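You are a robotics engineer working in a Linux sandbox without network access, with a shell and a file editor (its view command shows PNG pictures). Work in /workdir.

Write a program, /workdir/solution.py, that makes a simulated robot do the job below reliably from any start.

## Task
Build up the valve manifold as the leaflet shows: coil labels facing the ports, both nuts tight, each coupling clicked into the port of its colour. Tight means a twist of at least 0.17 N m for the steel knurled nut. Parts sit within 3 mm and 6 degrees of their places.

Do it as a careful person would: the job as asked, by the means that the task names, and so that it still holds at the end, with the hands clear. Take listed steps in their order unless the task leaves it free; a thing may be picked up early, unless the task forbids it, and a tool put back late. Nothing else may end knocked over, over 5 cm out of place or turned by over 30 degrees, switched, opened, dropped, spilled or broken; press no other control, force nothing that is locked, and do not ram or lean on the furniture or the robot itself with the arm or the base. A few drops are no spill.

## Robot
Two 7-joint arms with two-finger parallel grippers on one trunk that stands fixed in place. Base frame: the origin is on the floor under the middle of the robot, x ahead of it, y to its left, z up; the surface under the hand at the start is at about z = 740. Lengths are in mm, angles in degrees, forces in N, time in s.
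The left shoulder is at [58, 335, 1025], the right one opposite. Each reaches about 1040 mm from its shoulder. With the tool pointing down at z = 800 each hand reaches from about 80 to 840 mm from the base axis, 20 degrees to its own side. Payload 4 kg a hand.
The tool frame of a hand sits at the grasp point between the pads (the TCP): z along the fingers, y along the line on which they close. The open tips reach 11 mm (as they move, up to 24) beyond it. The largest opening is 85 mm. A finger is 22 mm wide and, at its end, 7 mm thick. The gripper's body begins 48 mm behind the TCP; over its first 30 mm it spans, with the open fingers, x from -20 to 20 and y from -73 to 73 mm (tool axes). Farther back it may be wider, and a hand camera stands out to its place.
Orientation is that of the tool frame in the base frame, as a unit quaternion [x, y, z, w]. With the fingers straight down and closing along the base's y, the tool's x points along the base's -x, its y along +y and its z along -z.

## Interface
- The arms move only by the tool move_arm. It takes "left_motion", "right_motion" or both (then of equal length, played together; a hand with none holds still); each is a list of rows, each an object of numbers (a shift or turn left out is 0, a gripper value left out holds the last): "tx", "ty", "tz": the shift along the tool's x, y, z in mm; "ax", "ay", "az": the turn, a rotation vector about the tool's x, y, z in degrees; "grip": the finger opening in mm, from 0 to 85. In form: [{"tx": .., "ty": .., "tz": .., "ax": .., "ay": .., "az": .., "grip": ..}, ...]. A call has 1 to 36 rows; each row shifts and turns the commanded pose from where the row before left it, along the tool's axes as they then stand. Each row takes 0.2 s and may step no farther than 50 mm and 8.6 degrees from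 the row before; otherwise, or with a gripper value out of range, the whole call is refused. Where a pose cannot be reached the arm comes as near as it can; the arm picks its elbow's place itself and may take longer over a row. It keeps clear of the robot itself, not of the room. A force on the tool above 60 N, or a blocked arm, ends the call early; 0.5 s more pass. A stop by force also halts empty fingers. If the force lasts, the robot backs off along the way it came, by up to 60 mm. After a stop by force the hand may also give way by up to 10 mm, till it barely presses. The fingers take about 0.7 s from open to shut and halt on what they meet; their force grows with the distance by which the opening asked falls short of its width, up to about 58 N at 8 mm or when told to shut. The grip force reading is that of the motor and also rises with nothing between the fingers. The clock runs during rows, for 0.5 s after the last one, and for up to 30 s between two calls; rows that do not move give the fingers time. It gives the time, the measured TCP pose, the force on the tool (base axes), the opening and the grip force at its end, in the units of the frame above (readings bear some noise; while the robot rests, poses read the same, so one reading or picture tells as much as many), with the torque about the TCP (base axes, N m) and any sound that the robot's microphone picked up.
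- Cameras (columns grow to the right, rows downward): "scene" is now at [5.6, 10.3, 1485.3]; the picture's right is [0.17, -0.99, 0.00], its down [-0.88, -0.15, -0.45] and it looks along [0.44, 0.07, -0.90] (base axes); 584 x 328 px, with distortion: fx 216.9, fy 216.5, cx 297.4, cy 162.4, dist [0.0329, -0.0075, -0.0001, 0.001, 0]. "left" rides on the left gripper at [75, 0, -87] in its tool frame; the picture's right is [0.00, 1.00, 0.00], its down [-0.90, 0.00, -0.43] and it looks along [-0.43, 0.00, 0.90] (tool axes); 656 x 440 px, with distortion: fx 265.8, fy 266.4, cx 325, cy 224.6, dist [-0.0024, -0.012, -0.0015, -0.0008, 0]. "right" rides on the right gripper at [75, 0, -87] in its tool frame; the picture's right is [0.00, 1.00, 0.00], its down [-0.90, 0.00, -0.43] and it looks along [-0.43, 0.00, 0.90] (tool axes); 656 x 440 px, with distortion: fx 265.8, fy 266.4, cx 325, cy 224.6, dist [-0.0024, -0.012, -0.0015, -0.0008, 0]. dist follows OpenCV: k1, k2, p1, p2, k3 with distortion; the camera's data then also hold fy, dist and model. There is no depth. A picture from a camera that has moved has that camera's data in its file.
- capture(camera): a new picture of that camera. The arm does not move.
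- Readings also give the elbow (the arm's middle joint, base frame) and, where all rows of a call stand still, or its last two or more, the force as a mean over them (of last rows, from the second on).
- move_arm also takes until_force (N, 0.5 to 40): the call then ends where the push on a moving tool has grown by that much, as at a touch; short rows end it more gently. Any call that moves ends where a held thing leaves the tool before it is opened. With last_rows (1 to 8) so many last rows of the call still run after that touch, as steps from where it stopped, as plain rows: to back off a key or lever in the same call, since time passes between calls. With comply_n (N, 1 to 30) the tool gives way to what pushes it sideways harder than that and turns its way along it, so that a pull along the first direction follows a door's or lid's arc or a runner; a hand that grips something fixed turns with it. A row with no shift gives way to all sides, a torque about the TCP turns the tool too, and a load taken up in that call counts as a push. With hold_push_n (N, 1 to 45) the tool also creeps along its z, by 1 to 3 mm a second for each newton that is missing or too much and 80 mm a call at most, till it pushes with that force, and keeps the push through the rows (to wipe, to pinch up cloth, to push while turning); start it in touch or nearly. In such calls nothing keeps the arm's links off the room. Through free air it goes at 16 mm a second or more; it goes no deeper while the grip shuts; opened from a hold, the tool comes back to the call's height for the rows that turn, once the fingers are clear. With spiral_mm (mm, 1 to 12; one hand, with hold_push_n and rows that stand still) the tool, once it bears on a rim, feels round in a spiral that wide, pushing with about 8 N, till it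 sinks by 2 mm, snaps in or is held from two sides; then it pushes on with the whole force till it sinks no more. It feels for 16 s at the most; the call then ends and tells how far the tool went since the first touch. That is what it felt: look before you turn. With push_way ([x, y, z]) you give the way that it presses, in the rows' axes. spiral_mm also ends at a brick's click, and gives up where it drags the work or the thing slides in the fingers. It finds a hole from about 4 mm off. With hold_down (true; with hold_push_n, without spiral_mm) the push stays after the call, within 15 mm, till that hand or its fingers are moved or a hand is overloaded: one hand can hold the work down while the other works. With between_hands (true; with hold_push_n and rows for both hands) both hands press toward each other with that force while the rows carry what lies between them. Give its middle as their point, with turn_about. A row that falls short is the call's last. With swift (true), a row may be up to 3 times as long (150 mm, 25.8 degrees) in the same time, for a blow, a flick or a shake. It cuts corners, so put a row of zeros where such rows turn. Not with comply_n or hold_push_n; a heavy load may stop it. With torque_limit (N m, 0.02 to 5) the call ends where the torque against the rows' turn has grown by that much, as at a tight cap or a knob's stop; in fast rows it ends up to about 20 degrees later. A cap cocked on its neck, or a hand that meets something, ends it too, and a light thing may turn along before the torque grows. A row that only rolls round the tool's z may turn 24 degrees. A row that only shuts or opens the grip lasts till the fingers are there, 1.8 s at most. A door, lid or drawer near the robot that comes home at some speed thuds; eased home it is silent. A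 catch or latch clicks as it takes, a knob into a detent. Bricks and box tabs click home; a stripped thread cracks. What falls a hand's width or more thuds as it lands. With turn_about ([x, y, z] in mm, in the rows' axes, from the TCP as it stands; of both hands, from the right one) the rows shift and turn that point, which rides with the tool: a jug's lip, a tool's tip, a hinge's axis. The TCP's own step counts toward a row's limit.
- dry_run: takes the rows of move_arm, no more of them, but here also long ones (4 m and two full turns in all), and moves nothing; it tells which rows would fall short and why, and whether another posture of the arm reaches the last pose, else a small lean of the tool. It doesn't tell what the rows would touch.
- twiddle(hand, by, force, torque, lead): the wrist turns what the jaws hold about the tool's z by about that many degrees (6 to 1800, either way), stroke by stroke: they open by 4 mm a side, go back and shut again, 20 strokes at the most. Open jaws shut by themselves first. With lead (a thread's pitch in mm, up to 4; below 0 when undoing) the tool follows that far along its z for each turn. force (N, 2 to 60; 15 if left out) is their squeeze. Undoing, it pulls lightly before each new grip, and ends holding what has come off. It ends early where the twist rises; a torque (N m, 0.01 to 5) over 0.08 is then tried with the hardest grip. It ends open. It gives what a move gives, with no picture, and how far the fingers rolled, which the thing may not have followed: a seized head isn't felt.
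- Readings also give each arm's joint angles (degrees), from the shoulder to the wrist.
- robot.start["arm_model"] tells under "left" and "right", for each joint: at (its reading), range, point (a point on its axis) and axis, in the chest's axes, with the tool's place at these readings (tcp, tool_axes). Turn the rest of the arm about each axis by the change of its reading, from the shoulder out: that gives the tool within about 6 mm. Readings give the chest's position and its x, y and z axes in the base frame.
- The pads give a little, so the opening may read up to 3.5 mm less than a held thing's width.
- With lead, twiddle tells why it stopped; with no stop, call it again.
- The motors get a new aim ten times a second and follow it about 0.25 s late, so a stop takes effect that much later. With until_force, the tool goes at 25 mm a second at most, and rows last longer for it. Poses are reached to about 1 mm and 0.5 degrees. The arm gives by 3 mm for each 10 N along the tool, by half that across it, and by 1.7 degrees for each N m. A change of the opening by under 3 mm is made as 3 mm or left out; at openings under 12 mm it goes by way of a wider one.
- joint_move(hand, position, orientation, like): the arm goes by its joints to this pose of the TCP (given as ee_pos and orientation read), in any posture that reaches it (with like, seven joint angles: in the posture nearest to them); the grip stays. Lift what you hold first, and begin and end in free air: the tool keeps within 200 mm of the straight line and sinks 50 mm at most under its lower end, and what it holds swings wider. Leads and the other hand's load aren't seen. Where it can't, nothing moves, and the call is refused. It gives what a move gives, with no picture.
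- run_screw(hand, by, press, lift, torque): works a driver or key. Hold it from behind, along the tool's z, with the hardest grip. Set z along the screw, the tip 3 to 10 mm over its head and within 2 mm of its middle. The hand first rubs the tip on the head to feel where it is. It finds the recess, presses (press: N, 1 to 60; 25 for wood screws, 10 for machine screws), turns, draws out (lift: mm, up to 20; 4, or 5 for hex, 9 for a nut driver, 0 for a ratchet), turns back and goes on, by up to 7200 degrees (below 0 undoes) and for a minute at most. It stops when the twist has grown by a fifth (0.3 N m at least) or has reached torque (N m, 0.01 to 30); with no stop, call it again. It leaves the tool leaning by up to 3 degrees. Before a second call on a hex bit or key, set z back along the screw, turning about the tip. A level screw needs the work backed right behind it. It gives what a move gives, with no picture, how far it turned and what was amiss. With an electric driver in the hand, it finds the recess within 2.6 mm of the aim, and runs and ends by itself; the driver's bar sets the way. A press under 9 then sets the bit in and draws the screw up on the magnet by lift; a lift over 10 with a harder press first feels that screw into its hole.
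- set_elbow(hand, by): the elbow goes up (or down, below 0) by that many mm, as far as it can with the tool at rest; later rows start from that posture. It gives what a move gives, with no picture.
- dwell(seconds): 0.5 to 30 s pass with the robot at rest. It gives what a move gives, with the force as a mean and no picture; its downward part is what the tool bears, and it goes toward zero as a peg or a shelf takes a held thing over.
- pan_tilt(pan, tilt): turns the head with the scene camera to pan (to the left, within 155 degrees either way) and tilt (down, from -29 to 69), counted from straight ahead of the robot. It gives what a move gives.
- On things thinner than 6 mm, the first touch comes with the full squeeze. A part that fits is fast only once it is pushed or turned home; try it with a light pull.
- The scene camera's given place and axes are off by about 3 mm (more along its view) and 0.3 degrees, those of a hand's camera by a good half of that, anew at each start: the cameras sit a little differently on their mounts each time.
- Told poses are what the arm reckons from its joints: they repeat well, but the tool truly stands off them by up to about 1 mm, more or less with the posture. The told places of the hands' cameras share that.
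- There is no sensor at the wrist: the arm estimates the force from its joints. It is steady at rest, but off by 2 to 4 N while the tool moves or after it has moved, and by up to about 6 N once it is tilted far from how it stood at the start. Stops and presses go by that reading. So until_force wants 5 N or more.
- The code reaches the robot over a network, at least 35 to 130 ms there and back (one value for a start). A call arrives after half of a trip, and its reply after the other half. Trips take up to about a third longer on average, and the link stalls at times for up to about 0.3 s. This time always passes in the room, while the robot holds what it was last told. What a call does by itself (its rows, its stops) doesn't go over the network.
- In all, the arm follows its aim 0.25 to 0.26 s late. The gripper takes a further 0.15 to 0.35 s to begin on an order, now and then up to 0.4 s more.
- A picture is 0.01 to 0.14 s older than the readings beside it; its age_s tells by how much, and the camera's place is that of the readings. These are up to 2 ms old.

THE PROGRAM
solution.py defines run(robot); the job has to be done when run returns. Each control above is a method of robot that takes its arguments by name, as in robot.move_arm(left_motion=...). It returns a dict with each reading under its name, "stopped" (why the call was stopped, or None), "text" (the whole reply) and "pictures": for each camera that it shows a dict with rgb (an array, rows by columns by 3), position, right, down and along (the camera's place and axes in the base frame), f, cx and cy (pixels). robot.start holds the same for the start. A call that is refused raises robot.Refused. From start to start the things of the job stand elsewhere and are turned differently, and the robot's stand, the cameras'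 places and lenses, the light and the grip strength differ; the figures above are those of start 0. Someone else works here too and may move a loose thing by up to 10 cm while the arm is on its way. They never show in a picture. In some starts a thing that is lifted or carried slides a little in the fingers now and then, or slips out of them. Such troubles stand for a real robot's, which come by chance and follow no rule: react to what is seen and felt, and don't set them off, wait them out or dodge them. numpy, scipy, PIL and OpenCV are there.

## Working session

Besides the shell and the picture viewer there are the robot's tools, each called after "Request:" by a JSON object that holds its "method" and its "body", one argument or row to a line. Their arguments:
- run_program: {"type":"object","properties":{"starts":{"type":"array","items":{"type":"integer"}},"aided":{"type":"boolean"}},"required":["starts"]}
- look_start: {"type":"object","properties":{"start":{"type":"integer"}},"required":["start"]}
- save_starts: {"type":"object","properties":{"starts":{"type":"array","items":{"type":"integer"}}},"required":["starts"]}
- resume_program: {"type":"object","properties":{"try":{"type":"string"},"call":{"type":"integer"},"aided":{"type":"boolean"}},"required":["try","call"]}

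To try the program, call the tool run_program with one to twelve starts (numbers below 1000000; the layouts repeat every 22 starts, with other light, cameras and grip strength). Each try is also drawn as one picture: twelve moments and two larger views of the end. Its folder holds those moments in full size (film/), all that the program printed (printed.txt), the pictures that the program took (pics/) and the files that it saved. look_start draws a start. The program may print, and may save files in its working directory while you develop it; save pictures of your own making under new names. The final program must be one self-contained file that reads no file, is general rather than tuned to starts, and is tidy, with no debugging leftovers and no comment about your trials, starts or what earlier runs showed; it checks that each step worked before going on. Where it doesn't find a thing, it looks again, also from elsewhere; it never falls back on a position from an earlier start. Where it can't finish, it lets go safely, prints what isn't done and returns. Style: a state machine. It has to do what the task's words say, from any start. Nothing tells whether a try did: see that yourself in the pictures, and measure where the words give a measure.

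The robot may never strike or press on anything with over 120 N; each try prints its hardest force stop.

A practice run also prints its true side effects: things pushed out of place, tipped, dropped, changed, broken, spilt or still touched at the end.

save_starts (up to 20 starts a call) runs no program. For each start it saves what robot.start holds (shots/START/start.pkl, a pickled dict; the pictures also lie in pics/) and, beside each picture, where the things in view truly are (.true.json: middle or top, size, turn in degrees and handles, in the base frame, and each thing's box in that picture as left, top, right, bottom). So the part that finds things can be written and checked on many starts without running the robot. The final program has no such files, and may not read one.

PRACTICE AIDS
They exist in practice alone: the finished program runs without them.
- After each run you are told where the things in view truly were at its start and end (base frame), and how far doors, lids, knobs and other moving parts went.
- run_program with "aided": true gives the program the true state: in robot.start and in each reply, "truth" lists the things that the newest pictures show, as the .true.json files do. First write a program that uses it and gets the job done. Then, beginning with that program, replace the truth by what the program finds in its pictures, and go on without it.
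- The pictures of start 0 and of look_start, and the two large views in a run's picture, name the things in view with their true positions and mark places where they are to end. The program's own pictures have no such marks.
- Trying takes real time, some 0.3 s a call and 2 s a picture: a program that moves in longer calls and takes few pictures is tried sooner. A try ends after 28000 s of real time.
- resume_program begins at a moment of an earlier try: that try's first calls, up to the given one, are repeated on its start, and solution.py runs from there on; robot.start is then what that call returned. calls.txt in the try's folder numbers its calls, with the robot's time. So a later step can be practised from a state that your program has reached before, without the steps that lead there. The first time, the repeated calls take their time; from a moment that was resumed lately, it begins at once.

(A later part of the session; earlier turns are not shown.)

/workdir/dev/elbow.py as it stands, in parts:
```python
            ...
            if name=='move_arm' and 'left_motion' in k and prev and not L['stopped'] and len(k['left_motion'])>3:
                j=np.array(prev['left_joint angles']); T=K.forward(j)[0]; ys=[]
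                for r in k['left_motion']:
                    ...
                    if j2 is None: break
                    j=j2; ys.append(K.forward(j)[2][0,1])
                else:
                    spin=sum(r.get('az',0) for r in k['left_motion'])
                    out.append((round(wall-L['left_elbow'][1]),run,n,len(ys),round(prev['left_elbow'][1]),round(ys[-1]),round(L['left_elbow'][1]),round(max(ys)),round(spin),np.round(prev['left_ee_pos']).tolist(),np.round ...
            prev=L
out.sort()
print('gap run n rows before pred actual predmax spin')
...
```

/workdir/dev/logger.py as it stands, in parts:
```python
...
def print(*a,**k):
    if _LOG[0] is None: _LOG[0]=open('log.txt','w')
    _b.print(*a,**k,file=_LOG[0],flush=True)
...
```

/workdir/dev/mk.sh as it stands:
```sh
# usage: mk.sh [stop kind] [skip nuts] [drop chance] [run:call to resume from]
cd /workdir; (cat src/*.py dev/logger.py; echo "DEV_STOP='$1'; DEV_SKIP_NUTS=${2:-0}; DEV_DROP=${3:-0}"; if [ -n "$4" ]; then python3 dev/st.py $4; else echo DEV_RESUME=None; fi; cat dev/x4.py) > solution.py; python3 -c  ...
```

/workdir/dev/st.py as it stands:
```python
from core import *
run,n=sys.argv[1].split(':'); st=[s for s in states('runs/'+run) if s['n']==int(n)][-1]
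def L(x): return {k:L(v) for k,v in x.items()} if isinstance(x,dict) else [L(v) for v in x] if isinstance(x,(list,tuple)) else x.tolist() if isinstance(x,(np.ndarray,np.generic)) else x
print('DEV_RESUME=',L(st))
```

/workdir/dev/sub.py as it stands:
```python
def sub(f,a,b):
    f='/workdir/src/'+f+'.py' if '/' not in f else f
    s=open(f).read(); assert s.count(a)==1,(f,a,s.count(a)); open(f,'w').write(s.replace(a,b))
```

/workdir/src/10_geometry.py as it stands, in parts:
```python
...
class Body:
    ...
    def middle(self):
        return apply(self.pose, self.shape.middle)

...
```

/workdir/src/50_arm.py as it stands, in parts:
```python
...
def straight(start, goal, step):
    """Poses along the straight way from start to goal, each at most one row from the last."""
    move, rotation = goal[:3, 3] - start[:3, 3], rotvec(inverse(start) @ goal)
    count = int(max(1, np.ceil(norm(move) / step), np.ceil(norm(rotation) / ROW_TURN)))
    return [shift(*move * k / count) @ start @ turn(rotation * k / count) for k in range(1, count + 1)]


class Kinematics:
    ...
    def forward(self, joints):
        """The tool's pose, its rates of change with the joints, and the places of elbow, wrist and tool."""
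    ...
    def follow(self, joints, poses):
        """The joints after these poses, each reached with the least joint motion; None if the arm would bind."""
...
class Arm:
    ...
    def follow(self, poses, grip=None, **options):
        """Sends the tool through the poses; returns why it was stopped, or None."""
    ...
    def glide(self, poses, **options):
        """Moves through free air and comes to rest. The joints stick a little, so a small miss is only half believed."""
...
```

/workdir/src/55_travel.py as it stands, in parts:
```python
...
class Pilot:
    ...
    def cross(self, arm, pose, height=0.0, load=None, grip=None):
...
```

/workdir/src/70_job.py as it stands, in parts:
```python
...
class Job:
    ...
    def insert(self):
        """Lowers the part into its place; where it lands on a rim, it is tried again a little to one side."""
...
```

Request:
{"method": "resume_program", "body": {
  "try": "056_start201",
  "call": 431,
  "aided": true
}}

```text
start 201: the program ran to its end; ended at 747 s after 11 calls; force stops 0; side effects: none; picture: runs/057_start201/film.png
truly, at the start (base frame, mm): valve plunger middle [390.0, 43.0, 758.0], turned 82.0 degrees; brass core tube middle [774.0, -102.0, 765.0], turned 8.0 degrees; black solenoid coil middle [453.0, -142.0, 758.0], turned -19.0 degrees; valve plunger middle [605.0, 247.0, 763.0], turned 125.0 degrees; brass core tube middle [485.0, 27.0, 765.0], turned 54.0 degrees; black solenoid coil middle [707.0, -404.0, 758.0], turned -169.0 degrees; valve plunger middle [541.0, 66.0, 758.0], turned 47.0 degrees; brass core tube middle [528.0, -50.0, 765.0], turned 111.0 degrees; black solenoid coil middle [495.0, -431.0, 758.0], turned -158.0 degrees; red clamp bar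 middle [695.0, -30.0, 746.0], turned 101.0 degrees; blue outlet coupling middle [459.0, 166.0, 748.0], turned 27.0 degrees; red outlet coupling middle [616.0, 107.0, 748.0], turned 86.0 degrees; green outlet coupling middle [484.0, 284.0, 748.0], turned 119.0 degrees; steel knurled nut middle [555.0, -410.0, 748.0], turned 170.0 degrees; steel knurled nut middle [686.0, -237.0, 748.0], turned 40.0 degrees; valve parts holder middle [612.0, 195.0, 749.0], turned -108.0 degrees
truly, at the end (base frame, mm): valve plunger middle [617.0, -110.0, 774.0], turned 52.0 degrees; brass core tube middle [617.0, -164.0, 790.0], turned -66.0 degrees; black solenoid coil middle [623.0, -164.0, 788.0], turned -90.0 degrees; valve plunger middle [617.0, -164.0, 774.0], turned 109.0 degrees; brass core tube middle [617.0, -56.0, 790.0], turned -6.0 degrees; black solenoid coil middle [623.0, -56.0, 788.0], turned -90.0 degrees; valve plunger middle [617.0, -56.0, 774.0], turned 32.0 degrees; brass core tube middle [617.0, -110.0, 790.0], turned 109.0 degrees; black solenoid coil middle [624.0, -110.0, 788.0], turned -90.0 degrees; red clamp bar middle [617.0, -111.0, 812.0], turned 90.0 degrees; blue outlet coupling middle [459.0, 166.0, 748.0], turned 27.0 degrees; red outlet coupling middle [361.0, -60.0, 748.0], turned 91.0 degrees; green outlet coupling middle [574.0, -164.0, 781.0], turned 179.0 degrees; steel knurled nut middle [617.0, -208.0, 832.0], turned -161.0 degrees; steel knurled nut middle [617.0, -12.0, 832.0], turned 54.0 degrees; valve parts holder middle [612.0, 195.0, 749.0], turned -108.0 degrees
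[19, 21, -16, 109, 7, 51, -72] [200, 287, 1419]
736.8 [19, 21, -15, 109, 7, 51, -72] [200, 287, 1419] [388, 131, 912]
737.8 [14, 18, -17, 110, 7, 52, -60] [189, 304, 1424] [393, 158, 924]
738.8 [9, 17, -18, 110, 6, 54, -48] [179, 317, 1428] [398, 185, 936]
739.7 [4, 15, -19, 109, 6, 56, -35] [167, 329, 1432] [403, 212, 949]
740.7 [-1, 14, -19, 108, 5, 59, -22] [158, 338, 1434] [408, 240, 962]
741.7 [-6, 13, -19, 107, 5, 61, -9] [149, 345, 1436] [413, 267, 974]
742.7 [-11, 12, -19, 106, 4, 63, 4] [143, 351, 1437] [418, 294, 986]
743.7 [-15, 12, -19, 104, 4, 66, 16] [138, 356, 1438] [422, 322, 999]
744.6 [-19, 11, -18, 101, 4, 68, 29] [135, 361, 1438] [427, 349, 1011]
745.6 [-19, 11, -18, 101, 4, 68, 29] [135, 361, 1438] [427, 349, 1011]
746.6 [-19, 11, -18, 101, 4, 68, 29] [135, 361, 1438] [427, 349, 1011]
```

```bash
cd /workdir && cat src/*.py > solution.py
```

```text
(no output)
```

```bash
cd /workdir && python3 - <<'E'
s=open('dev/elbow.py').read()
s=s.replace("T=K.forward(j)[0]; ys=[]","T=K.forward(j)[0]; ys=[]; st=[]").replace("j=j2; ys.append","st.append(np.abs(j2-j)); j=j2; ys.append").replace("np.round(L['left_ee_pos']).tolist()))","np.round(L['left_ee_pos']).tolist(),np.max(st,0).round(1)))")
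s=s[:s.index('out.sort()')]+'''
d=np.array([abs(o[6]-o[5]) for o in out]); m=np.array([o[-1] for o in out])
for name,v in(('j7',m[:,6]),('j1-6',m[:,:6].max(1))):
    for a in range(5,14):
        k=(v>=a)&(v<a+1)
        if k.any(): print(name,a,k.sum(),np.percentile(d[k],[50,90,100]))
for o in sorted(out,key=lambda o:-abs(o[6]-o[5]))[:12]: print(o[6]-o[5],o[1],o[2],o[-1])
'''
open('dev/elbow2.py','w').write(s)
E
python3 dev/elbow2.py 16
```

```text
j7 5 359 [ 1.  3. 19.]
j7 6 499 [ 1.  3. 37.]
j7 7 396 [1. 3. 7.]
j7 8 100 [1. 3. 6.]
j7 9 41 [2. 4. 8.]
j7 10 23 [2.  5.8 6. ]
j7 11 10 [ 7.  10.1 11. ]
j7 12 13 [12.  52.2 60. ]
j7 13 7 [60.  93.6 99. ]
j1-6 5 651 [ 1.  3. 90.]
j1-6 6 758 [ 2.  3. 99.]
j1-6 7 367 [ 2.  3. 15.]
j1-6 8 446 [ 2.  3. 11.]
j1-6 9 251 [ 1.  3. 12.]
j1-6 10 160 [ 2.  4. 25.]
j1-6 11 132 [ 2.  4. 37.]
j1-6 12 164 [ 2.  4. 22.]
j1-6 13 79 [ 2.  18.2 24. ]
99 017_start3 413 [ 6.5  2.7  3.   3.3  1.6  2.4 13.1]
90 056_start201 432 [ 5.5  2.1  1.7  2.3  0.5  2.4 13. ]
85 021_start201 410 [ 6.7  2.7  3.1  3.3  1.5  2.5 13. ]
60 016_start12 345 [ 4.   2.4  1.5  3.9  0.7  4.3 12.7]
-60 016_start5 345 [ 5.5  3.7  1.8  4.   5.3  3.2 13.1]
53 020_start122 442 [ 5.1  2.7  2.4  2.7  2.   2.3 12.4]
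49 056_start122 368 [ 5.   2.   1.6  2.   0.4  2.4 12.4]
37 046_start539 176 [ 7.6  2.6  7.5  2.3 11.6  3.6  6.3]
-32 023_start153 998 [ 5.4  4.8  1.9  6.6  3.6  3.8 12.7]
-25 027_start316 589 [ 8.   3.5  6.4  3.2 10.4  6.  12.3]
-24 027_start313 56 [ 0.5  3.8  0.9 10.   1.3 13.5  2.5]
-22 021_start200 66 [ 1.5  3.9  0.9 10.2  1.5 13.5  2. ]
```

```bash
cd /workdir && cat > /tmp/e2.py <<'E'
import sys; sys.path.insert(0,'dev')
from sub import sub
sub('55_travel','''                # The elbow swerves round the neck, so a long way toward the wall is planned anew from its middle.
                toward_wall = arm.side > 0 and goal[1, 3] - arm.aim[1, 3] > 220
                arm.glide(route[:len(route) // 2] if toward_wall else route, grip=grip)
                if toward_wall:
                    self.cross(arm, pose, height, load, grip)
                return
''','''                if kinematics.follow(arm.joints, route, haste=10) is None:          # a hurried arm swings its elbow out
                    route = [pose for here, there in zip([arm.aim] + route, route) for pose in straight(here, there, 48, 2)]
                arm.glide(route, grip=grip)
                return
''')
sub('50_arm','def straight(start, goal, step):','def straight(start, goal, step, fewest=1):')
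sub('50_arm','count = int(max(1, np.ceil(norm(move) / step)','count = int(max(fewest, np.ceil(norm(move) / step)')
sub('50_arm','''    def follow(self, joints, poses):
        """The joints after these poses, each reached with the least joint motion; None if the arm would bind."""
''','''    def follow(self, joints, poses, haste=14):
        """The joints after these poses, each reached with the least joint motion; None if the arm would bind,
        or a joint would turn by more than haste from one pose to the next."""
''')
sub('50_arm','np.abs(joints - before).max() > 14:','np.abs(joints - before).max() > haste:')
E
python3 /tmp/e2.py && diff -r src_bak_047 src; bash dev/mk.sh none 1
```

```text
diff -r src_bak_047/50_arm.py src/50_arm.py
29c29
< def straight(start, goal, step):
---
> def straight(start, goal, step, fewest=1):
32c32
<     count = int(max(1, np.ceil(norm(move) / step), np.ceil(norm(rotation) / ROW_TURN)))
---
>     count = int(max(fewest, np.ceil(norm(move) / step), np.ceil(norm(rotation) / ROW_TURN)))
74,75c74,76
<     def follow(self, joints, poses):
<         """The joints after these poses, each reached with the least joint motion; None if the arm would bind."""
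---
>     def follow(self, joints, poses, haste=14):
>         """The joints after these poses, each reached with the least joint motion; None if the arm would bind,
>         or a joint would turn by more than haste from one pose to the next."""
87c88
<             if (joints < low).any() or (joints > high).any() or np.abs(joints - before).max() > 14:
---
>             if (joints < low).any() or (joints > high).any() or np.abs(joints - before).max() > haste:
143a145,146
>         for knock in re.findall(r".* leant on .*", reply["text"]):
>             print(f"Knock: {knock}")
251a255,260
> 
>     def raise_elbow(self):
>         """Brings the elbow as high as it goes, where it stands out least to the side."""
>         with suppress(Refusal):
>             self.link.call("set_elbow", hand=self.name, by=150)
>         self.aim = self.pose
diff -r src_bak_047/55_travel.py src/55_travel.py
57a58,59
>                 if kinematics.follow(arm.joints, route, haste=10) is None:          # a hurried arm swings its elbow out
>                     route = [pose for here, there in zip([arm.aim] + route, route) for pose in straight(here, there, 48, 2)]
diff -r src_bak_047/70_job.py src/70_job.py
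86a87,88
>         for arm in self.arms:
>             arm.raise_elbow()
```

Request:
{"method": "run_program", "body": {
  "starts": [122,201],
  "aided": true
}}

```text
start 122: the program ran to its end; ended at 978 s after 575 calls; force stops 0; side effects: none; picture: runs/058_start122/film.png
truly, at the start (base frame, mm): valve plunger middle [688.0, 46.0, 758.0], turned -21.0 degrees; brass core tube middle [768.0, -142.0, 765.0], turned 89.0 degrees; black solenoid coil middle [592.0, -499.0, 758.0], turned 20.0 degrees; valve plunger middle [559.0, -131.0, 758.0], turned 116.0 degrees; brass core tube middle [507.0, -30.0, 765.0], turned 56.0 degrees; black solenoid coil middle [397.0, -481.0, 758.0], turned -58.0 degrees; valve plunger middle [685.0, 11.0, 758.0], turned -84.0 degrees; brass core tube middle [822.0, 125.0, 765.0], turned 160.0 degrees; black solenoid coil middle [526.0, -249.0, 758.0], turned -32.0 degrees; red clamp bar middle [431.0, -132.0, 746.0], turned 147.0 degrees; blue outlet coupling middle [781.0, -28.0, 748.0], turned -103.0 degrees; red outlet coupling middle [752.0, 122.0, 748.0], turned 136.0 degrees; green outlet coupling middle [831.0, 42.0, 748.0], turned 77.0 degrees; steel knurled nut middle [695.0, -379.0, 748.0], turned -11.0 degrees; steel knurled nut middle [741.0, -189.0, 748.0], turned 106.0 degrees; valve parts holder middle [605.0, 45.0, 749.0], turned -90.0 degrees
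truly, at the end (base frame, mm): brass core tube middle [667.0, -210.0, 790.0], turned 103.0 degrees; black solenoid coil middle [674.0, -210.0, 788.0], turned -90.0 degrees; brass core tube middle [667.0, -156.0, 790.0], turned -4.0 degrees; black solenoid coil middle [673.0, -264.0, 788.0], turned -90.0 degrees; brass core tube middle [667.0, -264.0, 790.0], turned 115.0 degrees; black solenoid coil middle [673.0, -157.0, 788.0], turned -90.0 degrees; red clamp bar middle [667.0, -210.0, 812.0], turned 90.0 degrees; blue outlet coupling middle [623.0, -156.0, 781.0], turned -35.0 degrees; red outlet coupling middle [623.0, -210.0, 781.0], turned -168.0 degrees; green outlet coupling middle [623.0, -264.0, 781.0], turned 146.0 degrees; steel knurled nut middle [667.0, -112.0, 832.0], turned 5.0 degrees; steel knurled nut middle [667.0, -308.0, 832.0], turned 90.0 degrees; valve parts holder middle [605.0, 45.0, 749.0], turned -90.0 degrees
tasks left 0 hitches 0

start 201: the program ran to its end; ended at 908 s after 528 calls; force stops 0; side effects: none; picture: runs/058_start201/film.png
truly, at the start (base frame, mm): valve plunger middle [390.0, 43.0, 758.0], turned 82.0 degrees; brass core tube middle [774.0, -102.0, 765.0], turned 8.0 degrees; black solenoid coil middle [453.0, -142.0, 758.0], turned -19.0 degrees; valve plunger middle [605.0, 247.0, 763.0], turned 125.0 degrees; brass core tube middle [485.0, 27.0, 765.0], turned 54.0 degrees; black solenoid coil middle [707.0, -404.0, 758.0], turned -169.0 degrees; valve plunger middle [541.0, 66.0, 758.0], turned 47.0 degrees; brass core tube middle [528.0, -50.0, 765.0], turned 111.0 degrees; black solenoid coil middle [495.0, -431.0, 758.0], turned -158.0 degrees; red clamp bar middle [695.0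, -30.0, 746.0], turned 101.0 degrees; blue outlet coupling middle [459.0, 166.0, 748.0], turned 27.0 degrees; red outlet coupling middle [616.0, 107.0, 748.0], turned 86.0 degrees; green outlet coupling middle [484.0, 284.0, 748.0], turned 119.0 degrees; steel knurled nut middle [555.0, -410.0, 748.0], turned 170.0 degrees; steel knurled nut middle [686.0, -237.0, 748.0], turned 40.0 degrees; valve parts holder middle [612.0, 195.0, 749.0], turned -108.0 degrees
truly, at the end (base frame, mm): brass core tube middle [617.0, -164.0, 790.0], turned -67.0 degrees; black solenoid coil middle [624.0, -164.0, 788.0], turned -90.0 degrees; brass core tube middle [617.0, -56.0, 790.0], turned -6.0 degrees; black solenoid coil middle [623.0, -56.0, 788.0], turned -90.0 degrees; brass core tube middle [617.0, -110.0, 790.0], turned 111.0 degrees; black solenoid coil middle [624.0, -110.0, 788.0], turned -90.0 degrees; red clamp bar middle [617.0, -110.0, 812.0], turned 90.0 degrees; blue outlet coupling middle [573.0, -56.0, 781.0], turned -180.0 degrees; red outlet coupling middle [573.0, -110.0, 781.0], turned 12.0 degrees; green outlet coupling middle [573.0, -164.0, 781.0], turned -180.0 degrees; steel knurled nut middle [617.0, -208.0, 832.0], turned -171.0 degrees; steel knurled nut middle [617.0, -12.0, 832.0], turned 56.0 degrees; valve parts holder middle [612.0, 195.0, 749.0], turned -108.0 degrees
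tasks left 0 hitches 0
```

```bash
cd /workdir && cat src/*.py > solution.py; R=$(ls runs | tail -1 | cut -c1-3); echo $R; grep -h -E "Knock|Hitch|leant" runs/${R}_*/log.txt | cut -c1-200; python3 dev/elbow.py $((10#$R)) 3
```

```text
058
gap run n rows before pred actual predmax spin
136 058_start201 448 27 146 452 454 452 -150 [554.0, -110.0, 862.0] [422.0, 350.0, 1012.0]
137 058_start122 42 20 332 355 353 357 124 [421.0, 349.0, 1009.0] [784.0, 286.0, 893.0]
158 [-6. -4. -2.  0.  2.  3.  4.]
-6 308 058_start122 383 25 342 188 182 342 -76 [420.0, 349.0, 1010.0] [642.0, 115.0, 805.0]
-4 273 058_start201 340 7 397 321 317 397 0 [517.0, 388.0, 805.0] [590.0, 256.0, 806.0]
4 278 058_start201 125 33 98 308 312 308 -45 [615.0, -159.0, 858.0] [420.0, 350.0, 1012.0]
```

```bash
cd /workdir && cat src/*.py > solution.py && cp solution.py solution_clean_059.py && cp -r src src_bak_059 && python3 -c "import solution" && grep -n -E "DEV_|open\(|pickle|truth" solution.py
```

```text
1993:        self.reopen(slot, part.pose)
1998:    def reopen(self, slot, pose):
2016:        self.reopen(slot, slot.thing.end_for_end().pose)
```

Request:
{"method": "run_program", "body": {
  "starts": [700,701,702,703,704,705,706,707,708,709,710]
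}}

```text
start 700: the program ran to its end; ended at 1326 s after 578 calls; force stops 0; side effects: none; picture: runs/059_start700/film.png
truly, at the start (base frame, mm): valve plunger middle [411.0, -86.0, 758.0], turned 17.0 degrees; brass core tube middle [389.0, 33.0, 765.0], turned 129.0 degrees; black solenoid coil middle [500.0, -49.0, 758.0], turned 157.0 degrees; valve plunger middle [707.0, -176.0, 758.0], turned -59.0 degrees; brass core tube middle [547.0, -110.0, 765.0], turned -5.0 degrees; black solenoid coil middle [546.0, -371.0, 758.0], turned 86.0 degrees; valve plunger middle [702.0, 68.0, 745.0], turned 101.0 degrees; brass core tube middle [635.0, -343.0, 765.0], turned -133.0 degrees; black solenoid coil middle [791.0, -430.0, 758.0], turned 25.0 degrees; red clamp bar middle [749.0, -108.0, 746.0], turned 89.0 degrees; blue outlet coupling middle [610.0, 242.0, 748.0], turned -126.0 degrees; red outlet coupling middle [573.0, -166.0, 748.0], turned 33.0 degrees; green outlet coupling middle [732.0, 98.0, 748.0], turned 104.0 degrees; steel knurled nut middle [735.0, -365.0, 748.0], turned -78.0 degrees; steel knurled nut middle [807.0, -345.0, 748.0], turned 43.0 degrees; valve parts holder middle [624.0, 107.0, 749.0], turned -71.0 degrees
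truly, at the end (base frame, mm): brass core tube middle [667.0, -214.0, 790.0], turned 99.0 degrees; black solenoid coil middle [674.0, -106.0, 788.0], turned -90.0 degrees; brass core tube middle [667.0, -160.0, 790.0], turned -6.0 degrees; black solenoid coil middle [674.0, -160.0, 788.0], turned -89.0 degrees; brass core tube middle [667.0, -106.0, 790.0], turned -148.0 degrees; black solenoid coil middle [674.0, -214.0, 788.0], turned -90.0 degrees; red clamp bar middle [667.0, -159.0, 812.0], turned 90.0 degrees; blue outlet coupling middle [623.0, -106.0, 781.0], turned -180.0 degrees; red outlet coupling middle [623.0, -160.0, 781.0], turned -180.0 degrees; green outlet coupling middle [623.0, -214.0, 781.0], turned -169.0 degrees; steel knurled nut middle [667.0, -62.0, 826.0], turned -43.0 degrees; steel knurled nut middle [667.0, -258.0, 826.0], turned 79.0 degrees; valve parts holder middle [624.0, 107.0, 749.0], turned -71.0 degrees
The manifold is built up.

start 701: the program ran to its end; ended at 1510 s after 671 calls; force stops 0; side effects: none; picture: runs/059_start701/film.png
truly, at the start (base frame, mm): valve plunger middle [438.0, 1.0, 758.0], turned 154.0 degrees; brass core tube middle [341.0, -136.0, 765.0], turned 163.0 degrees; black solenoid coil middle [698.0, -403.0, 758.0], turned 96.0 degrees; valve plunger middle [514.0, 204.0, 758.0], turned 74.0 degrees; brass core tube middle [709.0, 111.0, 765.0], turned -43.0 degrees; black solenoid coil middle [645.0, -604.0, 758.0], turned -137.0 degrees; valve plunger middle [551.0, 144.0, 758.0], turned -7.0 degrees; brass core tube middle [535.0, -199.0, 765.0], turned -44.0 degrees; black solenoid coil middle [502.0, -395.0, 758.0], turned -82.0 degrees; red clamp bar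 middle [734.0, -225.0, 746.0], turned -95.0 degrees; blue outlet coupling middle [430.0, -209.0, 748.0], turned 143.0 degrees; red outlet coupling middle [481.0, -305.0, 748.0], turned -177.0 degrees; green outlet coupling middle [661.0, -82.0, 748.0], turned -175.0 degrees; steel knurled nut middle [384.0, -447.0, 748.0], turned 66.0 degrees; steel knurled nut middle [592.0, -430.0, 748.0], turned -62.0 degrees; valve parts holder middle [555.0, 45.0, 749.0], turned -90.0 degrees
truly, at the end (base frame, mm): black solenoid coil middle [623.0, -264.0, 788.0], turned -90.0 degrees; brass core tube middle [617.0, -210.0, 790.0], turned -57.0 degrees; black solenoid coil middle [624.0, -157.0, 788.0], turned -90.0 degrees; brass core tube middle [617.0, -264.0, 790.0], turned -98.0 degrees; black solenoid coil middle [624.0, -210.0, 788.0], turned -90.0 degrees; red clamp bar middle [617.0, -210.0, 812.0], turned -91.0 degrees; blue outlet coupling middle [573.0, -155.0, 781.0], turned 101.0 degrees; red outlet coupling middle [573.0, -210.0, 781.0], turned -101.0 degrees; green outlet coupling middle [574.0, -264.0, 781.0], turned -172.0 degrees; steel knurled nut middle [617.0, -308.0, 826.0], turned 20.0 degrees; steel knurled nut middle [617.0, -112.0, 826.0], turned -38.0 degrees; valve parts holder middle [555.0, 45.0, 749.0], turned -90.0 degrees
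Hitch: the nut is not where it was
Hitch: the red coupling has slid in the fingers
Hitch: joint_move was refused: it found no way there; nothing moved
The manifold is built up.

start 702: the program ran to its end; ended at 1481 s after 645 calls; force stops 0; side effects: none; picture: runs/059_start702/film.png
truly, at the start (base frame, mm): valve plunger middle [714.0, 67.0, 758.0], turned 116.0 degrees; brass core tube middle [487.0, -46.0, 765.0], turned 0.0 degrees; black solenoid coil middle [826.0, -252.0, 758.0], turned 27.0 degrees; valve plunger middle [462.0, 2.0, 758.0], turned 128.0 degrees; brass core tube middle [796.0, -116.0, 765.0], turned -80.0 degrees; black solenoid coil middle [424.0, -360.0, 758.0], turned -147.0 degrees; valve plunger middle [656.0, 215.0, 758.0], turned -80.0 degrees; brass core tube middle [587.0, -213.0, 765.0], turned 97.0 degrees; black solenoid coil middle [591.0, -356.0, 758.0], turned -51.0 degrees; red clamp bar middle [732.0, -231.0, 746.0], turned 82.0 degrees; blue outlet coupling middle [790.0, 89.0, 748.0], turned -144.0 degrees; red outlet coupling middle [812.0, -184.0, 748.0], turned -37.0 degrees; green outlet coupling middle [450.0, 83.0, 748.0], turned 31.0 degrees; steel knurled nut middle [524.0, -224.0, 748.0], turned -177.0 degrees; steel knurled nut middle [595.0, -567.0, 748.0], turned 64.0 degrees; valve parts holder middle [605.0, 95.0, 749.0], turned -90.0 degrees
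truly, at the end (base frame, mm): black solenoid coil middle [674.0, -214.0, 788.0], turned -90.0 degrees; brass core tube middle [667.0, -161.0, 790.0], turned -64.0 degrees; black solenoid coil middle [674.0, -161.0, 788.0], turned -90.0 degrees; black solenoid coil middle [673.0, -106.0, 788.0], turned -90.0 degrees; red clamp bar middle [667.0, -161.0, 812.0], turned 90.0 degrees; blue outlet coupling middle [623.0, -106.0, 781.0], turned 101.0 degrees; red outlet coupling middle [623.0, -160.0, 781.0], turned -180.0 degrees; green outlet coupling middle [623.0, -214.0, 781.0], turned -180.0 degrees; steel knurled nut middle [667.0, -258.0, 826.0], turned 156.0 degrees; steel knurled nut middle [667.0, -62.0, 827.0], turned 140.0 degrees; valve parts holder middle [605.0, 95.0, 749.0], turned -90.0 degrees
Hitch: the left hand was stopped: stopped in row 5 (left hand): the held thing left the tool; the commanded pose is now the measured one
The manifold is built up.

start 703: the program ran to its end; ended at 1539 s after 669 calls; force stops 0; side effects: none; picture: runs/059_start703/film.png
truly, at the start (base frame, mm): valve plunger middle [623.0, -278.0, 758.0], turned -87.0 degrees; brass core tube middle [731.0, 120.0, 765.0], turned 153.0 degrees; black solenoid coil middle [531.0, -50.0, 758.0], turned 161.0 degrees; valve plunger middle [551.0, 11.0, 758.0], turned 120.0 degrees; brass core tube middle [454.0, 58.0, 765.0], turned 143.0 degrees; black solenoid coil middle [549.0, -262.0, 758.0], turned 100.0 degrees; valve plunger middle [661.0, 166.0, 758.0], turned 55.0 degrees; brass core tube middle [536.0, -133.0, 765.0], turned -5.0 degrees; black solenoid coil middle [744.0, -546.0, 758.0], turned -171.0 degrees; red clamp bar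 middle [825.0, -240.0, 746.0], turned -99.0 degrees; blue outlet coupling middle [735.0, -53.0, 748.0], turned 113.0 degrees; red outlet coupling middle [602.0, -112.0, 748.0], turned -119.0 degrees; green outlet coupling middle [791.0, -11.0, 748.0], turned -41.0 degrees; steel knurled nut middle [614.0, -512.0, 748.0], turned 6.0 degrees; steel knurled nut middle [763.0, -226.0, 748.0], turned 120.0 degrees; valve parts holder middle [655.0, 45.0, 749.0], turned -90.0 degrees
truly, at the end (base frame, mm): black solenoid coil middle [723.0, -210.0, 788.0], turned -90.0 degrees; black solenoid coil middle [723.0, -264.0, 788.0], turned -91.0 degrees; black solenoid coil middle [724.0, -156.0, 788.0], turned -89.0 degrees; red clamp bar middle [717.0, -210.0, 812.0], turned -90.0 degrees; blue outlet coupling middle [673.0, -156.0, 781.0], turned 101.0 degrees; red outlet coupling middle [673.0, -210.0, 781.0], turned -124.0 degrees; green outlet coupling middle [673.0, -264.0, 781.0], turned 180.0 degrees; steel knurled nut middle [717.0, -308.0, 826.0], turned -47.0 degrees; steel knurled nut middle [717.0, -112.0, 827.0], turned -179.0 degrees
Hitch: the red coupling is not where it was
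The manifold is built up.

start 704: the program ran to its end; ended at 1446 s after 630 calls; force stops 0; side effects: none; picture: runs/059_start704/film.png
truly, at the start (base frame, mm): valve plunger middle [488.0, -152.0, 758.0], turned 24.0 degrees; brass core tube middle [417.0, 117.0, 765.0], turned 82.0 degrees; black solenoid coil middle [652.0, -322.0, 758.0], turned -7.0 degrees; valve plunger middle [625.0, 49.0, 758.0], turned 47.0 degrees; brass core tube middle [427.0, 0.0, 765.0], turned 38.0 degrees; black solenoid coil middle [458.0, -354.0, 758.0], turned 10.0 degrees; valve plunger middle [519.0, -90.0, 758.0], turned -125.0 degrees; brass core tube middle [472.0, 32.0, 765.0], turned 2.0 degrees; black solenoid coil middle [421.0, -99.0, 758.0], turned 101.0 degrees; red clamp bar middle [736.0, -33.0, 746.0], turned -91.0 degrees; blue outlet coupling middle [675.0, 199.0, 748.0], turned 142.0 degrees; red outlet coupling middle [624.0, 133.0, 748.0], turned -93.0 degrees; green outlet coupling middle [464.0, 305.0, 748.0], turned -61.0 degrees; steel knurled nut middle [479.0, -28.0, 748.0], turned 47.0 degrees; steel knurled nut middle [630.0, -475.0, 748.0], turned 13.0 degrees; valve parts holder middle [555.0, 145.0, 749.0], turned -90.0 degrees
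truly, at the end (base frame, mm): black solenoid coil middle [624.0, -56.0, 788.0], turned -90.0 degrees; black solenoid coil middle [624.0, -164.0, 788.0], turned -90.0 degrees; black solenoid coil middle [624.0, -110.0, 788.0], turned -90.0 degrees; red clamp bar middle [617.0, -111.0, 812.0], turned -90.0 degrees; blue outlet coupling middle [574.0, -56.0, 781.0], turned -31.0 degrees; red outlet coupling middle [573.0, -110.0, 781.0], turned -180.0 degrees; green outlet coupling middle [573.0, -164.0, 781.0], turned 179.0 degrees; steel knurled nut middle [617.0, -208.0, 826.0], turned 18.0 degrees; steel knurled nut middle [617.0, -12.0, 826.0], turned 37.0 degrees; valve parts holder middle [555.0, 145.0, 749.0], turned -90.0 degrees
Hitch: the nut does not sit in its place
The manifold is built up.

start 705: the program ran to its end; ended at 1466 s after 581 calls; force stops 0; side effects: none; picture: runs/059_start705/film.png
truly, at the start (base frame, mm): valve plunger middle [739.0, 188.0, 758.0], turned -39.0 degrees; brass core tube middle [678.0, 122.0, 765.0], turned 19.0 degrees; black solenoid coil middle [681.0, -342.0, 758.0], turned 12.0 degrees; valve plunger middle [627.0, 180.0, 758.0], turned 164.0 degrees; brass core tube middle [439.0, -85.0, 765.0], turned -50.0 degrees; black solenoid coil middle [754.0, -127.0, 758.0], turned 137.0 degrees; valve plunger middle [456.0, -140.0, 758.0], turned -70.0 degrees; brass core tube middle [500.0, -138.0, 765.0], turned 81.0 degrees; black solenoid coil middle [583.0, -298.0, 758.0], turned 32.0 degrees; red clamp bar middle [672.0, -18.0, 746.0], turned 82.0 degrees; blue outlet coupling middle [373.0, 105.0, 748.0], turned -112.0 degrees; red outlet coupling middle [454.0, -212.0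, 748.0], turned 5.0 degrees; green outlet coupling middle [531.0, -16.0, 748.0], turned -115.0 degrees; steel knurled nut middle [755.0, 29.0, 748.0], turned 171.0 degrees; steel knurled nut middle [646.0, -455.0, 748.0], turned 73.0 degrees; valve parts holder middle [555.0, 145.0, 749.0], turned -90.0 degrees
truly, at the end (base frame, mm): black solenoid coil middle [624.0, -56.0, 788.0], turned -90.0 degrees; black solenoid coil middle [623.0, -165.0, 788.0], turned -90.0 degrees; brass core tube middle [617.0, -110.0, 790.0], turned 88.0 degrees; black solenoid coil middle [623.0, -110.0, 788.0], turned -91.0 degrees; red clamp bar middle [617.0, -110.0, 812.0], turned 90.0 degrees; blue outlet coupling middle [573.0, -56.0, 781.0], turned -180.0 degrees; red outlet coupling middle [573.0, -110.0, 781.0], turned -179.0 degrees; green outlet coupling middle [573.0, -164.0, 781.0], turned 103.0 degrees; steel knurled nut middle [617.0, -208.0, 826.0], turned 140.0 degrees; steel knurled nut middle [617.0, -12.0, 826.0], turned 103.0 degrees; valve parts holder middle [555.0, 145.0, 749.0], turned -90.0 degrees
Hitch: the green coupling is not where it was
The manifold is built up.

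start 706: the program ran to its end; ended at 1758 s after 727 calls; force stops 0; side effects: none; picture: runs/059_start706/film.png
truly, at the start (base frame, mm): valve plunger middle [792.0, -33.0, 758.0], turned -159.0 degrees; brass core tube middle [757.0, -125.0, 765.0], turned 73.0 degrees; black solenoid coil middle [602.0, -415.0, 758.0], turned -43.0 degrees; valve plunger middle [550.0, 169.0, 758.0], turned 108.0 degrees; brass core tube middle [630.0, 78.0, 765.0], turned -169.0 degrees; black solenoid coil middle [743.0, -458.0, 758.0], turned -71.0 degrees; valve plunger middle [464.0, -72.0, 758.0], turned 137.0 degrees; brass core tube middle [820.0, 108.0, 765.0], turned -74.0 degrees; black solenoid coil middle [754.0, -324.0, 758.0], turned 57.0 degrees; red clamp bar middle [438.0, -212.0, 746.0], turned 128.0 degrees; blue outlet coupling middle [604.0, -36.0, 748.0], turned -98.0 degrees; red outlet coupling middle [668.0, -218.0, 748.0], turned -40.0 degrees; green outlet coupling middle [698.0, -45.0, 748.0], turned 54.0 degrees; steel knurled nut middle [340.0, -419.0, 748.0], turned 57.0 degrees; steel knurled nut middle [757.0, -173.0, 748.0], turned -52.0 degrees; valve parts holder middle [555.0, 45.0, 749.0], turned -90.0 degrees
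truly, at the end (base frame, mm): brass core tube middle [617.0, -156.0, 790.0], turned 88.0 degrees; black solenoid coil middle [624.0, -264.0, 788.0], turned -90.0 degrees; brass core tube middle [617.0, -210.0, 790.0], turned 116.0 degrees; black solenoid coil middle [623.0, -156.0, 788.0], turned -90.0 degrees; black solenoid coil middle [623.0, -210.0, 788.0], turned -90.0 degrees; red clamp bar middle [618.0, -209.0, 812.0], turned 90.0 degrees; blue outlet coupling middle [573.0, -156.0, 781.0], turned 79.0 degrees; red outlet coupling middle [573.0, -210.0, 781.0], turned 171.0 degrees; green outlet coupling middle [573.0, -264.0, 781.0], turned 101.0 degrees; steel knurled nut middle [617.0, -112.0, 827.0], turned 50.0 degrees; steel knurled nut middle [617.0, -308.0, 826.0], turned -165.0 degrees; valve parts holder middle [555.0, 45.0, 749.0], turned -90.0 degrees
Hitch: the right hand was stopped: stopped in row 6 (right hand): the held thing left the tool; the commanded pose is now the measured one
Hitch: the coil is not where it was
The manifold is built up.

start 707: the program ran to its end; ended at 1742 s after 1096 calls; force stops 0; side effects: none; picture: runs/059_start707/film.png
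truly, at the start (base frame, mm): valve plunger middle [390.0, 43.0, 758.0], turned 82.0 degrees; brass core tube middle [774.0, -102.0, 765.0], turned 8.0 degrees; black solenoid coil middle [453.0, -142.0, 758.0], turned -19.0 degrees; valve plunger middle [605.0, 247.0, 763.0], turned 125.0 degrees; brass core tube middle [485.0, 27.0, 765.0], turned 54.0 degrees; black solenoid coil middle [707.0, -404.0, 758.0], turned -169.0 degrees; valve plunger middle [541.0, 66.0, 758.0], turned 47.0 degrees; brass core tube middle [528.0, -50.0, 765.0], turned 111.0 degrees; black solenoid coil middle [495.0, -431.0, 758.0], turned -158.0 degrees; red clamp bar middle [695.0, -30.0, 746.0], turned 101.0 degrees; blue outlet coupling middle [459.0, 166.0, 748.0], turned 27.0 degrees; red outlet coupling middle [616.0, 107.0, 748.0], turned 86.0 degrees; green outlet coupling middle [484.0, 284.0, 748.0], turned 119.0 degrees; steel knurled nut middle [555.0, -410.0, 748.0], turned 170.0 degrees; steel knurled nut middle [686.0, -237.0, 748.0], turned 40.0 degrees; valve parts holder middle [612.0, 195.0, 749.0], turned -108.0 degrees
truly, at the end (base frame, mm): brass core tube middle [617.0, -110.0, 790.0], turned 23.0 degrees; black solenoid coil middle [360.0, 22.0, 758.0], turned 0.0 degrees; valve plunger middle [617.0, -164.0, 774.0], turned 101.0 degrees; brass core tube middle [616.0, -57.0, 790.0], turned -7.0 degrees; black solenoid coil middle [707.0, -404.0, 758.0], turned -169.0 degrees; brass core tube middle [539.0, -88.0, 749.0], turned 3.0 degrees; black solenoid coil middle [495.0, -431.0, 758.0], turned -158.0 degrees; red clamp bar middle [695.0, -30.0, 746.0], turned 101.0 degrees; blue outlet coupling middle [459.0, 166.0, 748.0], turned 27.0 degrees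; red outlet coupling middle [616.0, 107.0, 748.0], turned 86.0 degrees; green outlet coupling middle [484.0, 284.0, 748.0], turned 119.0 degrees; steel knurled nut middle [555.0, -410.0, 748.0], turned 170.0 degrees; steel knurled nut middle [686.0, -237.0, 748.0], turned 40.0 degrees; valve parts holder middle [611.0, 195.0, 749.0], turned -108.0 degrees
Hitch: the right hand was stopped: stopped in row 5 (right hand): the held thing left the tool; the commanded pose is now the measured one
Hitch: no core tube is found within reach
Hitch: joint_move was refused: it found no way there; nothing moved
Hitch: no core tube is found within reach
Hitch: no core tube is found within reach
Hitch: no core tube is found within reach
Hitch: no core tube is found within reach
Hitch: no core tube is found within reach
Hitch: no core tube is found within reach
Hitch: no core tube is found within reach
Hitch: no core tube is found within reach
Hitch: no core tube is found within reach
Not done: fit core tube
Not done: fit coil
Not done: fit coil
Not done: fit coil
Not done: fit clamp bar
Not done: square up coil
Not done: square up coil
Not done: square up coil
Not done: fit nut
Not done: run down nut
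Not done: fit nut
Not done: tighten nut
Not done: tighten nut
Not done: tighten nut
Not done: fit green coupling
Not done: click in green coupling
Not done: fit red coupling
Not done: click in red coupling
Not done: fit blue coupling
Not done: click in blue coupling
Not done: check the assembly

start 708: the program ran to its end; ended at 1389 s after 608 calls; force stops 0; side effects: none; picture: runs/059_start708/film.png
truly, at the start (base frame, mm): valve plunger middle [399.0, 75.0, 758.0], turned -153.0 degrees; brass core tube middle [664.0, -59.0, 765.0], turned 48.0 degrees; black solenoid coil middle [657.0, -387.0, 758.0], turned 118.0 degrees; valve plunger middle [676.0, -264.0, 758.0], turned -19.0 degrees; brass core tube middle [473.0, -162.0, 765.0], turned 158.0 degrees; black solenoid coil middle [777.0, -440.0, 758.0], turned -15.0 degrees; valve plunger middle [525.0, 160.0, 758.0], turned 131.0 degrees; brass core tube middle [623.0, 199.0, 765.0], turned -32.0 degrees; black solenoid coil middle [413.0, -288.0, 758.0], turned 13.0 degrees; red clamp bar middle [710.0, -230.0, 746.0], turned -90.0 degrees; blue outlet coupling middle [479.0, -277.0, 748.0], turned -62.0 degrees; red outlet coupling middle [519.0, -137.0, 748.0], turned 69.0 degrees; green outlet coupling middle [419.0, -101.0, 748.0], turned -180.0 degrees; steel knurled nut middle [655.0, -508.0, 748.0], turned 158.0 degrees; steel knurled nut middle [724.0, -370.0, 748.0], turned 79.0 degrees; valve parts holder middle [555.0, 45.0, 749.0], turned -90.0 degrees
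truly, at the end (base frame, mm): brass core tube middle [617.0, -210.0, 790.0], turned 33.0 degrees; black solenoid coil middle [623.0, -210.0, 788.0], turned -90.0 degrees; brass core tube middle [617.0, -156.0, 790.0], turned 113.0 degrees; black solenoid coil middle [623.0, -264.0, 788.0], turned -90.0 degrees; brass core tube middle [617.0, -264.0, 790.0], turned -121.0 degrees; black solenoid coil middle [624.0, -156.0, 788.0], turned -90.0 degrees; red clamp bar middle [617.0, -210.0, 812.0], turned -90.0 degrees; blue outlet coupling middle [573.0, -156.0, 781.0], turned 178.0 degrees; red outlet coupling middle [573.0, -210.0, 781.0], turned -101.0 degrees; green outlet coupling middle [573.0, -264.0, 781.0], turned 165.0 degrees; steel knurled nut middle [617.0, -308.0, 826.0], turned 99.0 degrees; steel knurled nut middle [617.0, -112.0, 827.0], turned 127.0 degrees; valve parts holder middle [555.0, 45.0, 749.0], turned -90.0 degrees
Hitch: joint_move was refused: it found no way there; nothing moved
Hitch: the right hand was stopped: stopped in row 8 (right hand): the held thing left the tool; the commanded pose is now the measured one
The manifold is built up.

start 709: the program ran to its end; ended at 1283 s after 533 calls; force stops 0; side effects: none; picture: runs/059_start709/film.png
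truly, at the start (base frame, mm): valve plunger middle [726.0, 112.0, 758.0], turned -44.0 degrees; brass core tube middle [539.0, -117.0, 765.0], turned -99.0 degrees; black solenoid coil middle [666.0, -313.0, 758.0], turned -56.0 degrees; valve plunger middle [496.0, -55.0, 758.0], turned 10.0 degrees; brass core tube middle [547.0, -52.0, 765.0], turned 98.0 degrees; black solenoid coil middle [623.0, -441.0, 758.0], turned 81.0 degrees; valve plunger middle [678.0, 322.0, 758.0], turned 124.0 degrees; brass core tube middle [463.0, 113.0, 765.0], turned 119.0 degrees; black solenoid coil middle [462.0, -187.0, 758.0], turned -84.0 degrees; red clamp bar middle [775.0, -166.0, 746.0], turned 90.0 degrees; blue outlet coupling middle [456.0, 39.0, 748.0], turned -165.0 degrees; red outlet coupling middle [810.0, 251.0, 748.0], turned -82.0 degrees; green outlet coupling middle [543.0, 23.0, 748.0], turned 30.0 degrees; steel knurled nut middle [796.0, -329.0, 748.0], turned 174.0 degrees; steel knurled nut middle [575.0, -277.0, 748.0], turned -17.0 degrees; valve parts holder middle [605.0, 145.0, 749.0], turned -90.0 degrees
truly, at the end (base frame, mm): black solenoid coil middle [673.0, -110.0, 788.0], turned -90.0 degrees; black solenoid coil middle [674.0, -164.0, 788.0], turned -90.0 degrees; black solenoid coil middle [673.0, -55.0, 788.0], turned -90.0 degrees; red clamp bar middle [668.0, -110.0, 812.0], turned 90.0 degrees; blue outlet coupling middle [623.0, -56.0, 781.0], turned 180.0 degrees; red outlet coupling middle [623.0, -110.0, 781.0], turned -169.0 degrees; green outlet coupling middle [623.0, -164.0, 781.0], turned 180.0 degrees; steel knurled nut middle [667.0, -208.0, 826.0], turned -156.0 degrees; steel knurled nut middle [667.0, -12.0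, 827.0], turned 15.0 degrees; valve parts holder middle [605.0, 145.0, 749.0], turned -90.0 degrees
The manifold is built up.

start 710: the program ran to its end; ended at 2076 s after 900 calls; force stops 0; side effects: none; picture: runs/059_start710/film.png
truly, at the start (base frame, mm): valve plunger middle [544.0, -38.0, 758.0], turned -55.0 degrees; brass core tube middle [714.0, 10.0, 765.0], turned 127.0 degrees; black solenoid coil middle [719.0, -442.0, 758.0], turned -170.0 degrees; valve plunger middle [510.0, 35.0, 758.0], turned 67.0 degrees; brass core tube middle [349.0, 162.0, 765.0], turned -162.0 degrees; black solenoid coil middle [420.0, -384.0, 758.0], turned 169.0 degrees; valve plunger middle [649.0, 82.0, 758.0], turned -23.0 degrees; brass core tube middle [705.0, -157.0, 765.0], turned 152.0 degrees; black solenoid coil middle [674.0, -286.0, 758.0], turned 52.0 degrees; red clamp bar middle [415.0, -67.0, 746.0], turned 106.0 degrees; blue outlet coupling middle [715.0, 158.0, 748.0], turned 66.0 degrees; red outlet coupling middle [664.0, -105.0, 748.0], turned -37.0 degrees; green outlet coupling middle [663.0, -45.0, 748.0], turned -111.0 degrees; steel knurled nut middle [557.0, -327.0, 748.0], turned -175.0 degrees; steel knurled nut middle [381.0, -233.0, 748.0], turned 129.0 degrees; valve parts holder middle [555.0, 145.0, 749.0], turned -90.0 degrees
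truly, at the end (base frame, mm): black solenoid coil middle [624.0, -111.0, 788.0], turned -90.0 degrees; black solenoid coil middle [624.0, -55.0, 788.0], turned -90.0 degrees; black solenoid coil middle [624.0, -164.0, 788.0], turned -90.0 degrees; red clamp bar middle [618.0, -110.0, 812.0], turned 90.0 degrees; blue outlet coupling middle [573.0, -56.0, 781.0], turned 179.0 degrees; red outlet coupling middle [573.0, -110.0, 781.0], turned -169.0 degrees; green outlet coupling middle [573.0, -164.0, 781.0], turned -102.0 degrees; steel knurled nut middle [617.0, -208.0, 826.0], turned 50.0 degrees; steel knurled nut middle [617.0, -12.0, 827.0], turned -173.0 degrees; valve parts holder middle [555.0, 145.0, 749.0], turned -90.0 degrees
Hitch: the right hand was stopped: stopped in row 6 (right hand): the held thing left the tool; the commanded pose is now the measured one
Hitch: the coil is not where it was
Hitch: the right hand was stopped: stopped in row 5 (right hand): the held thing left the tool; the commanded pose is now the measured one
Hitch: the right hand was stopped: stopped in row 6 (right hand): the held thing left the tool; the commanded pose is now the measured one
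Hitch: the right hand was stopped: stopped in row 6 (right hand): the held thing left the tool; the commanded pose is now the measured one
The manifold is built up.
```

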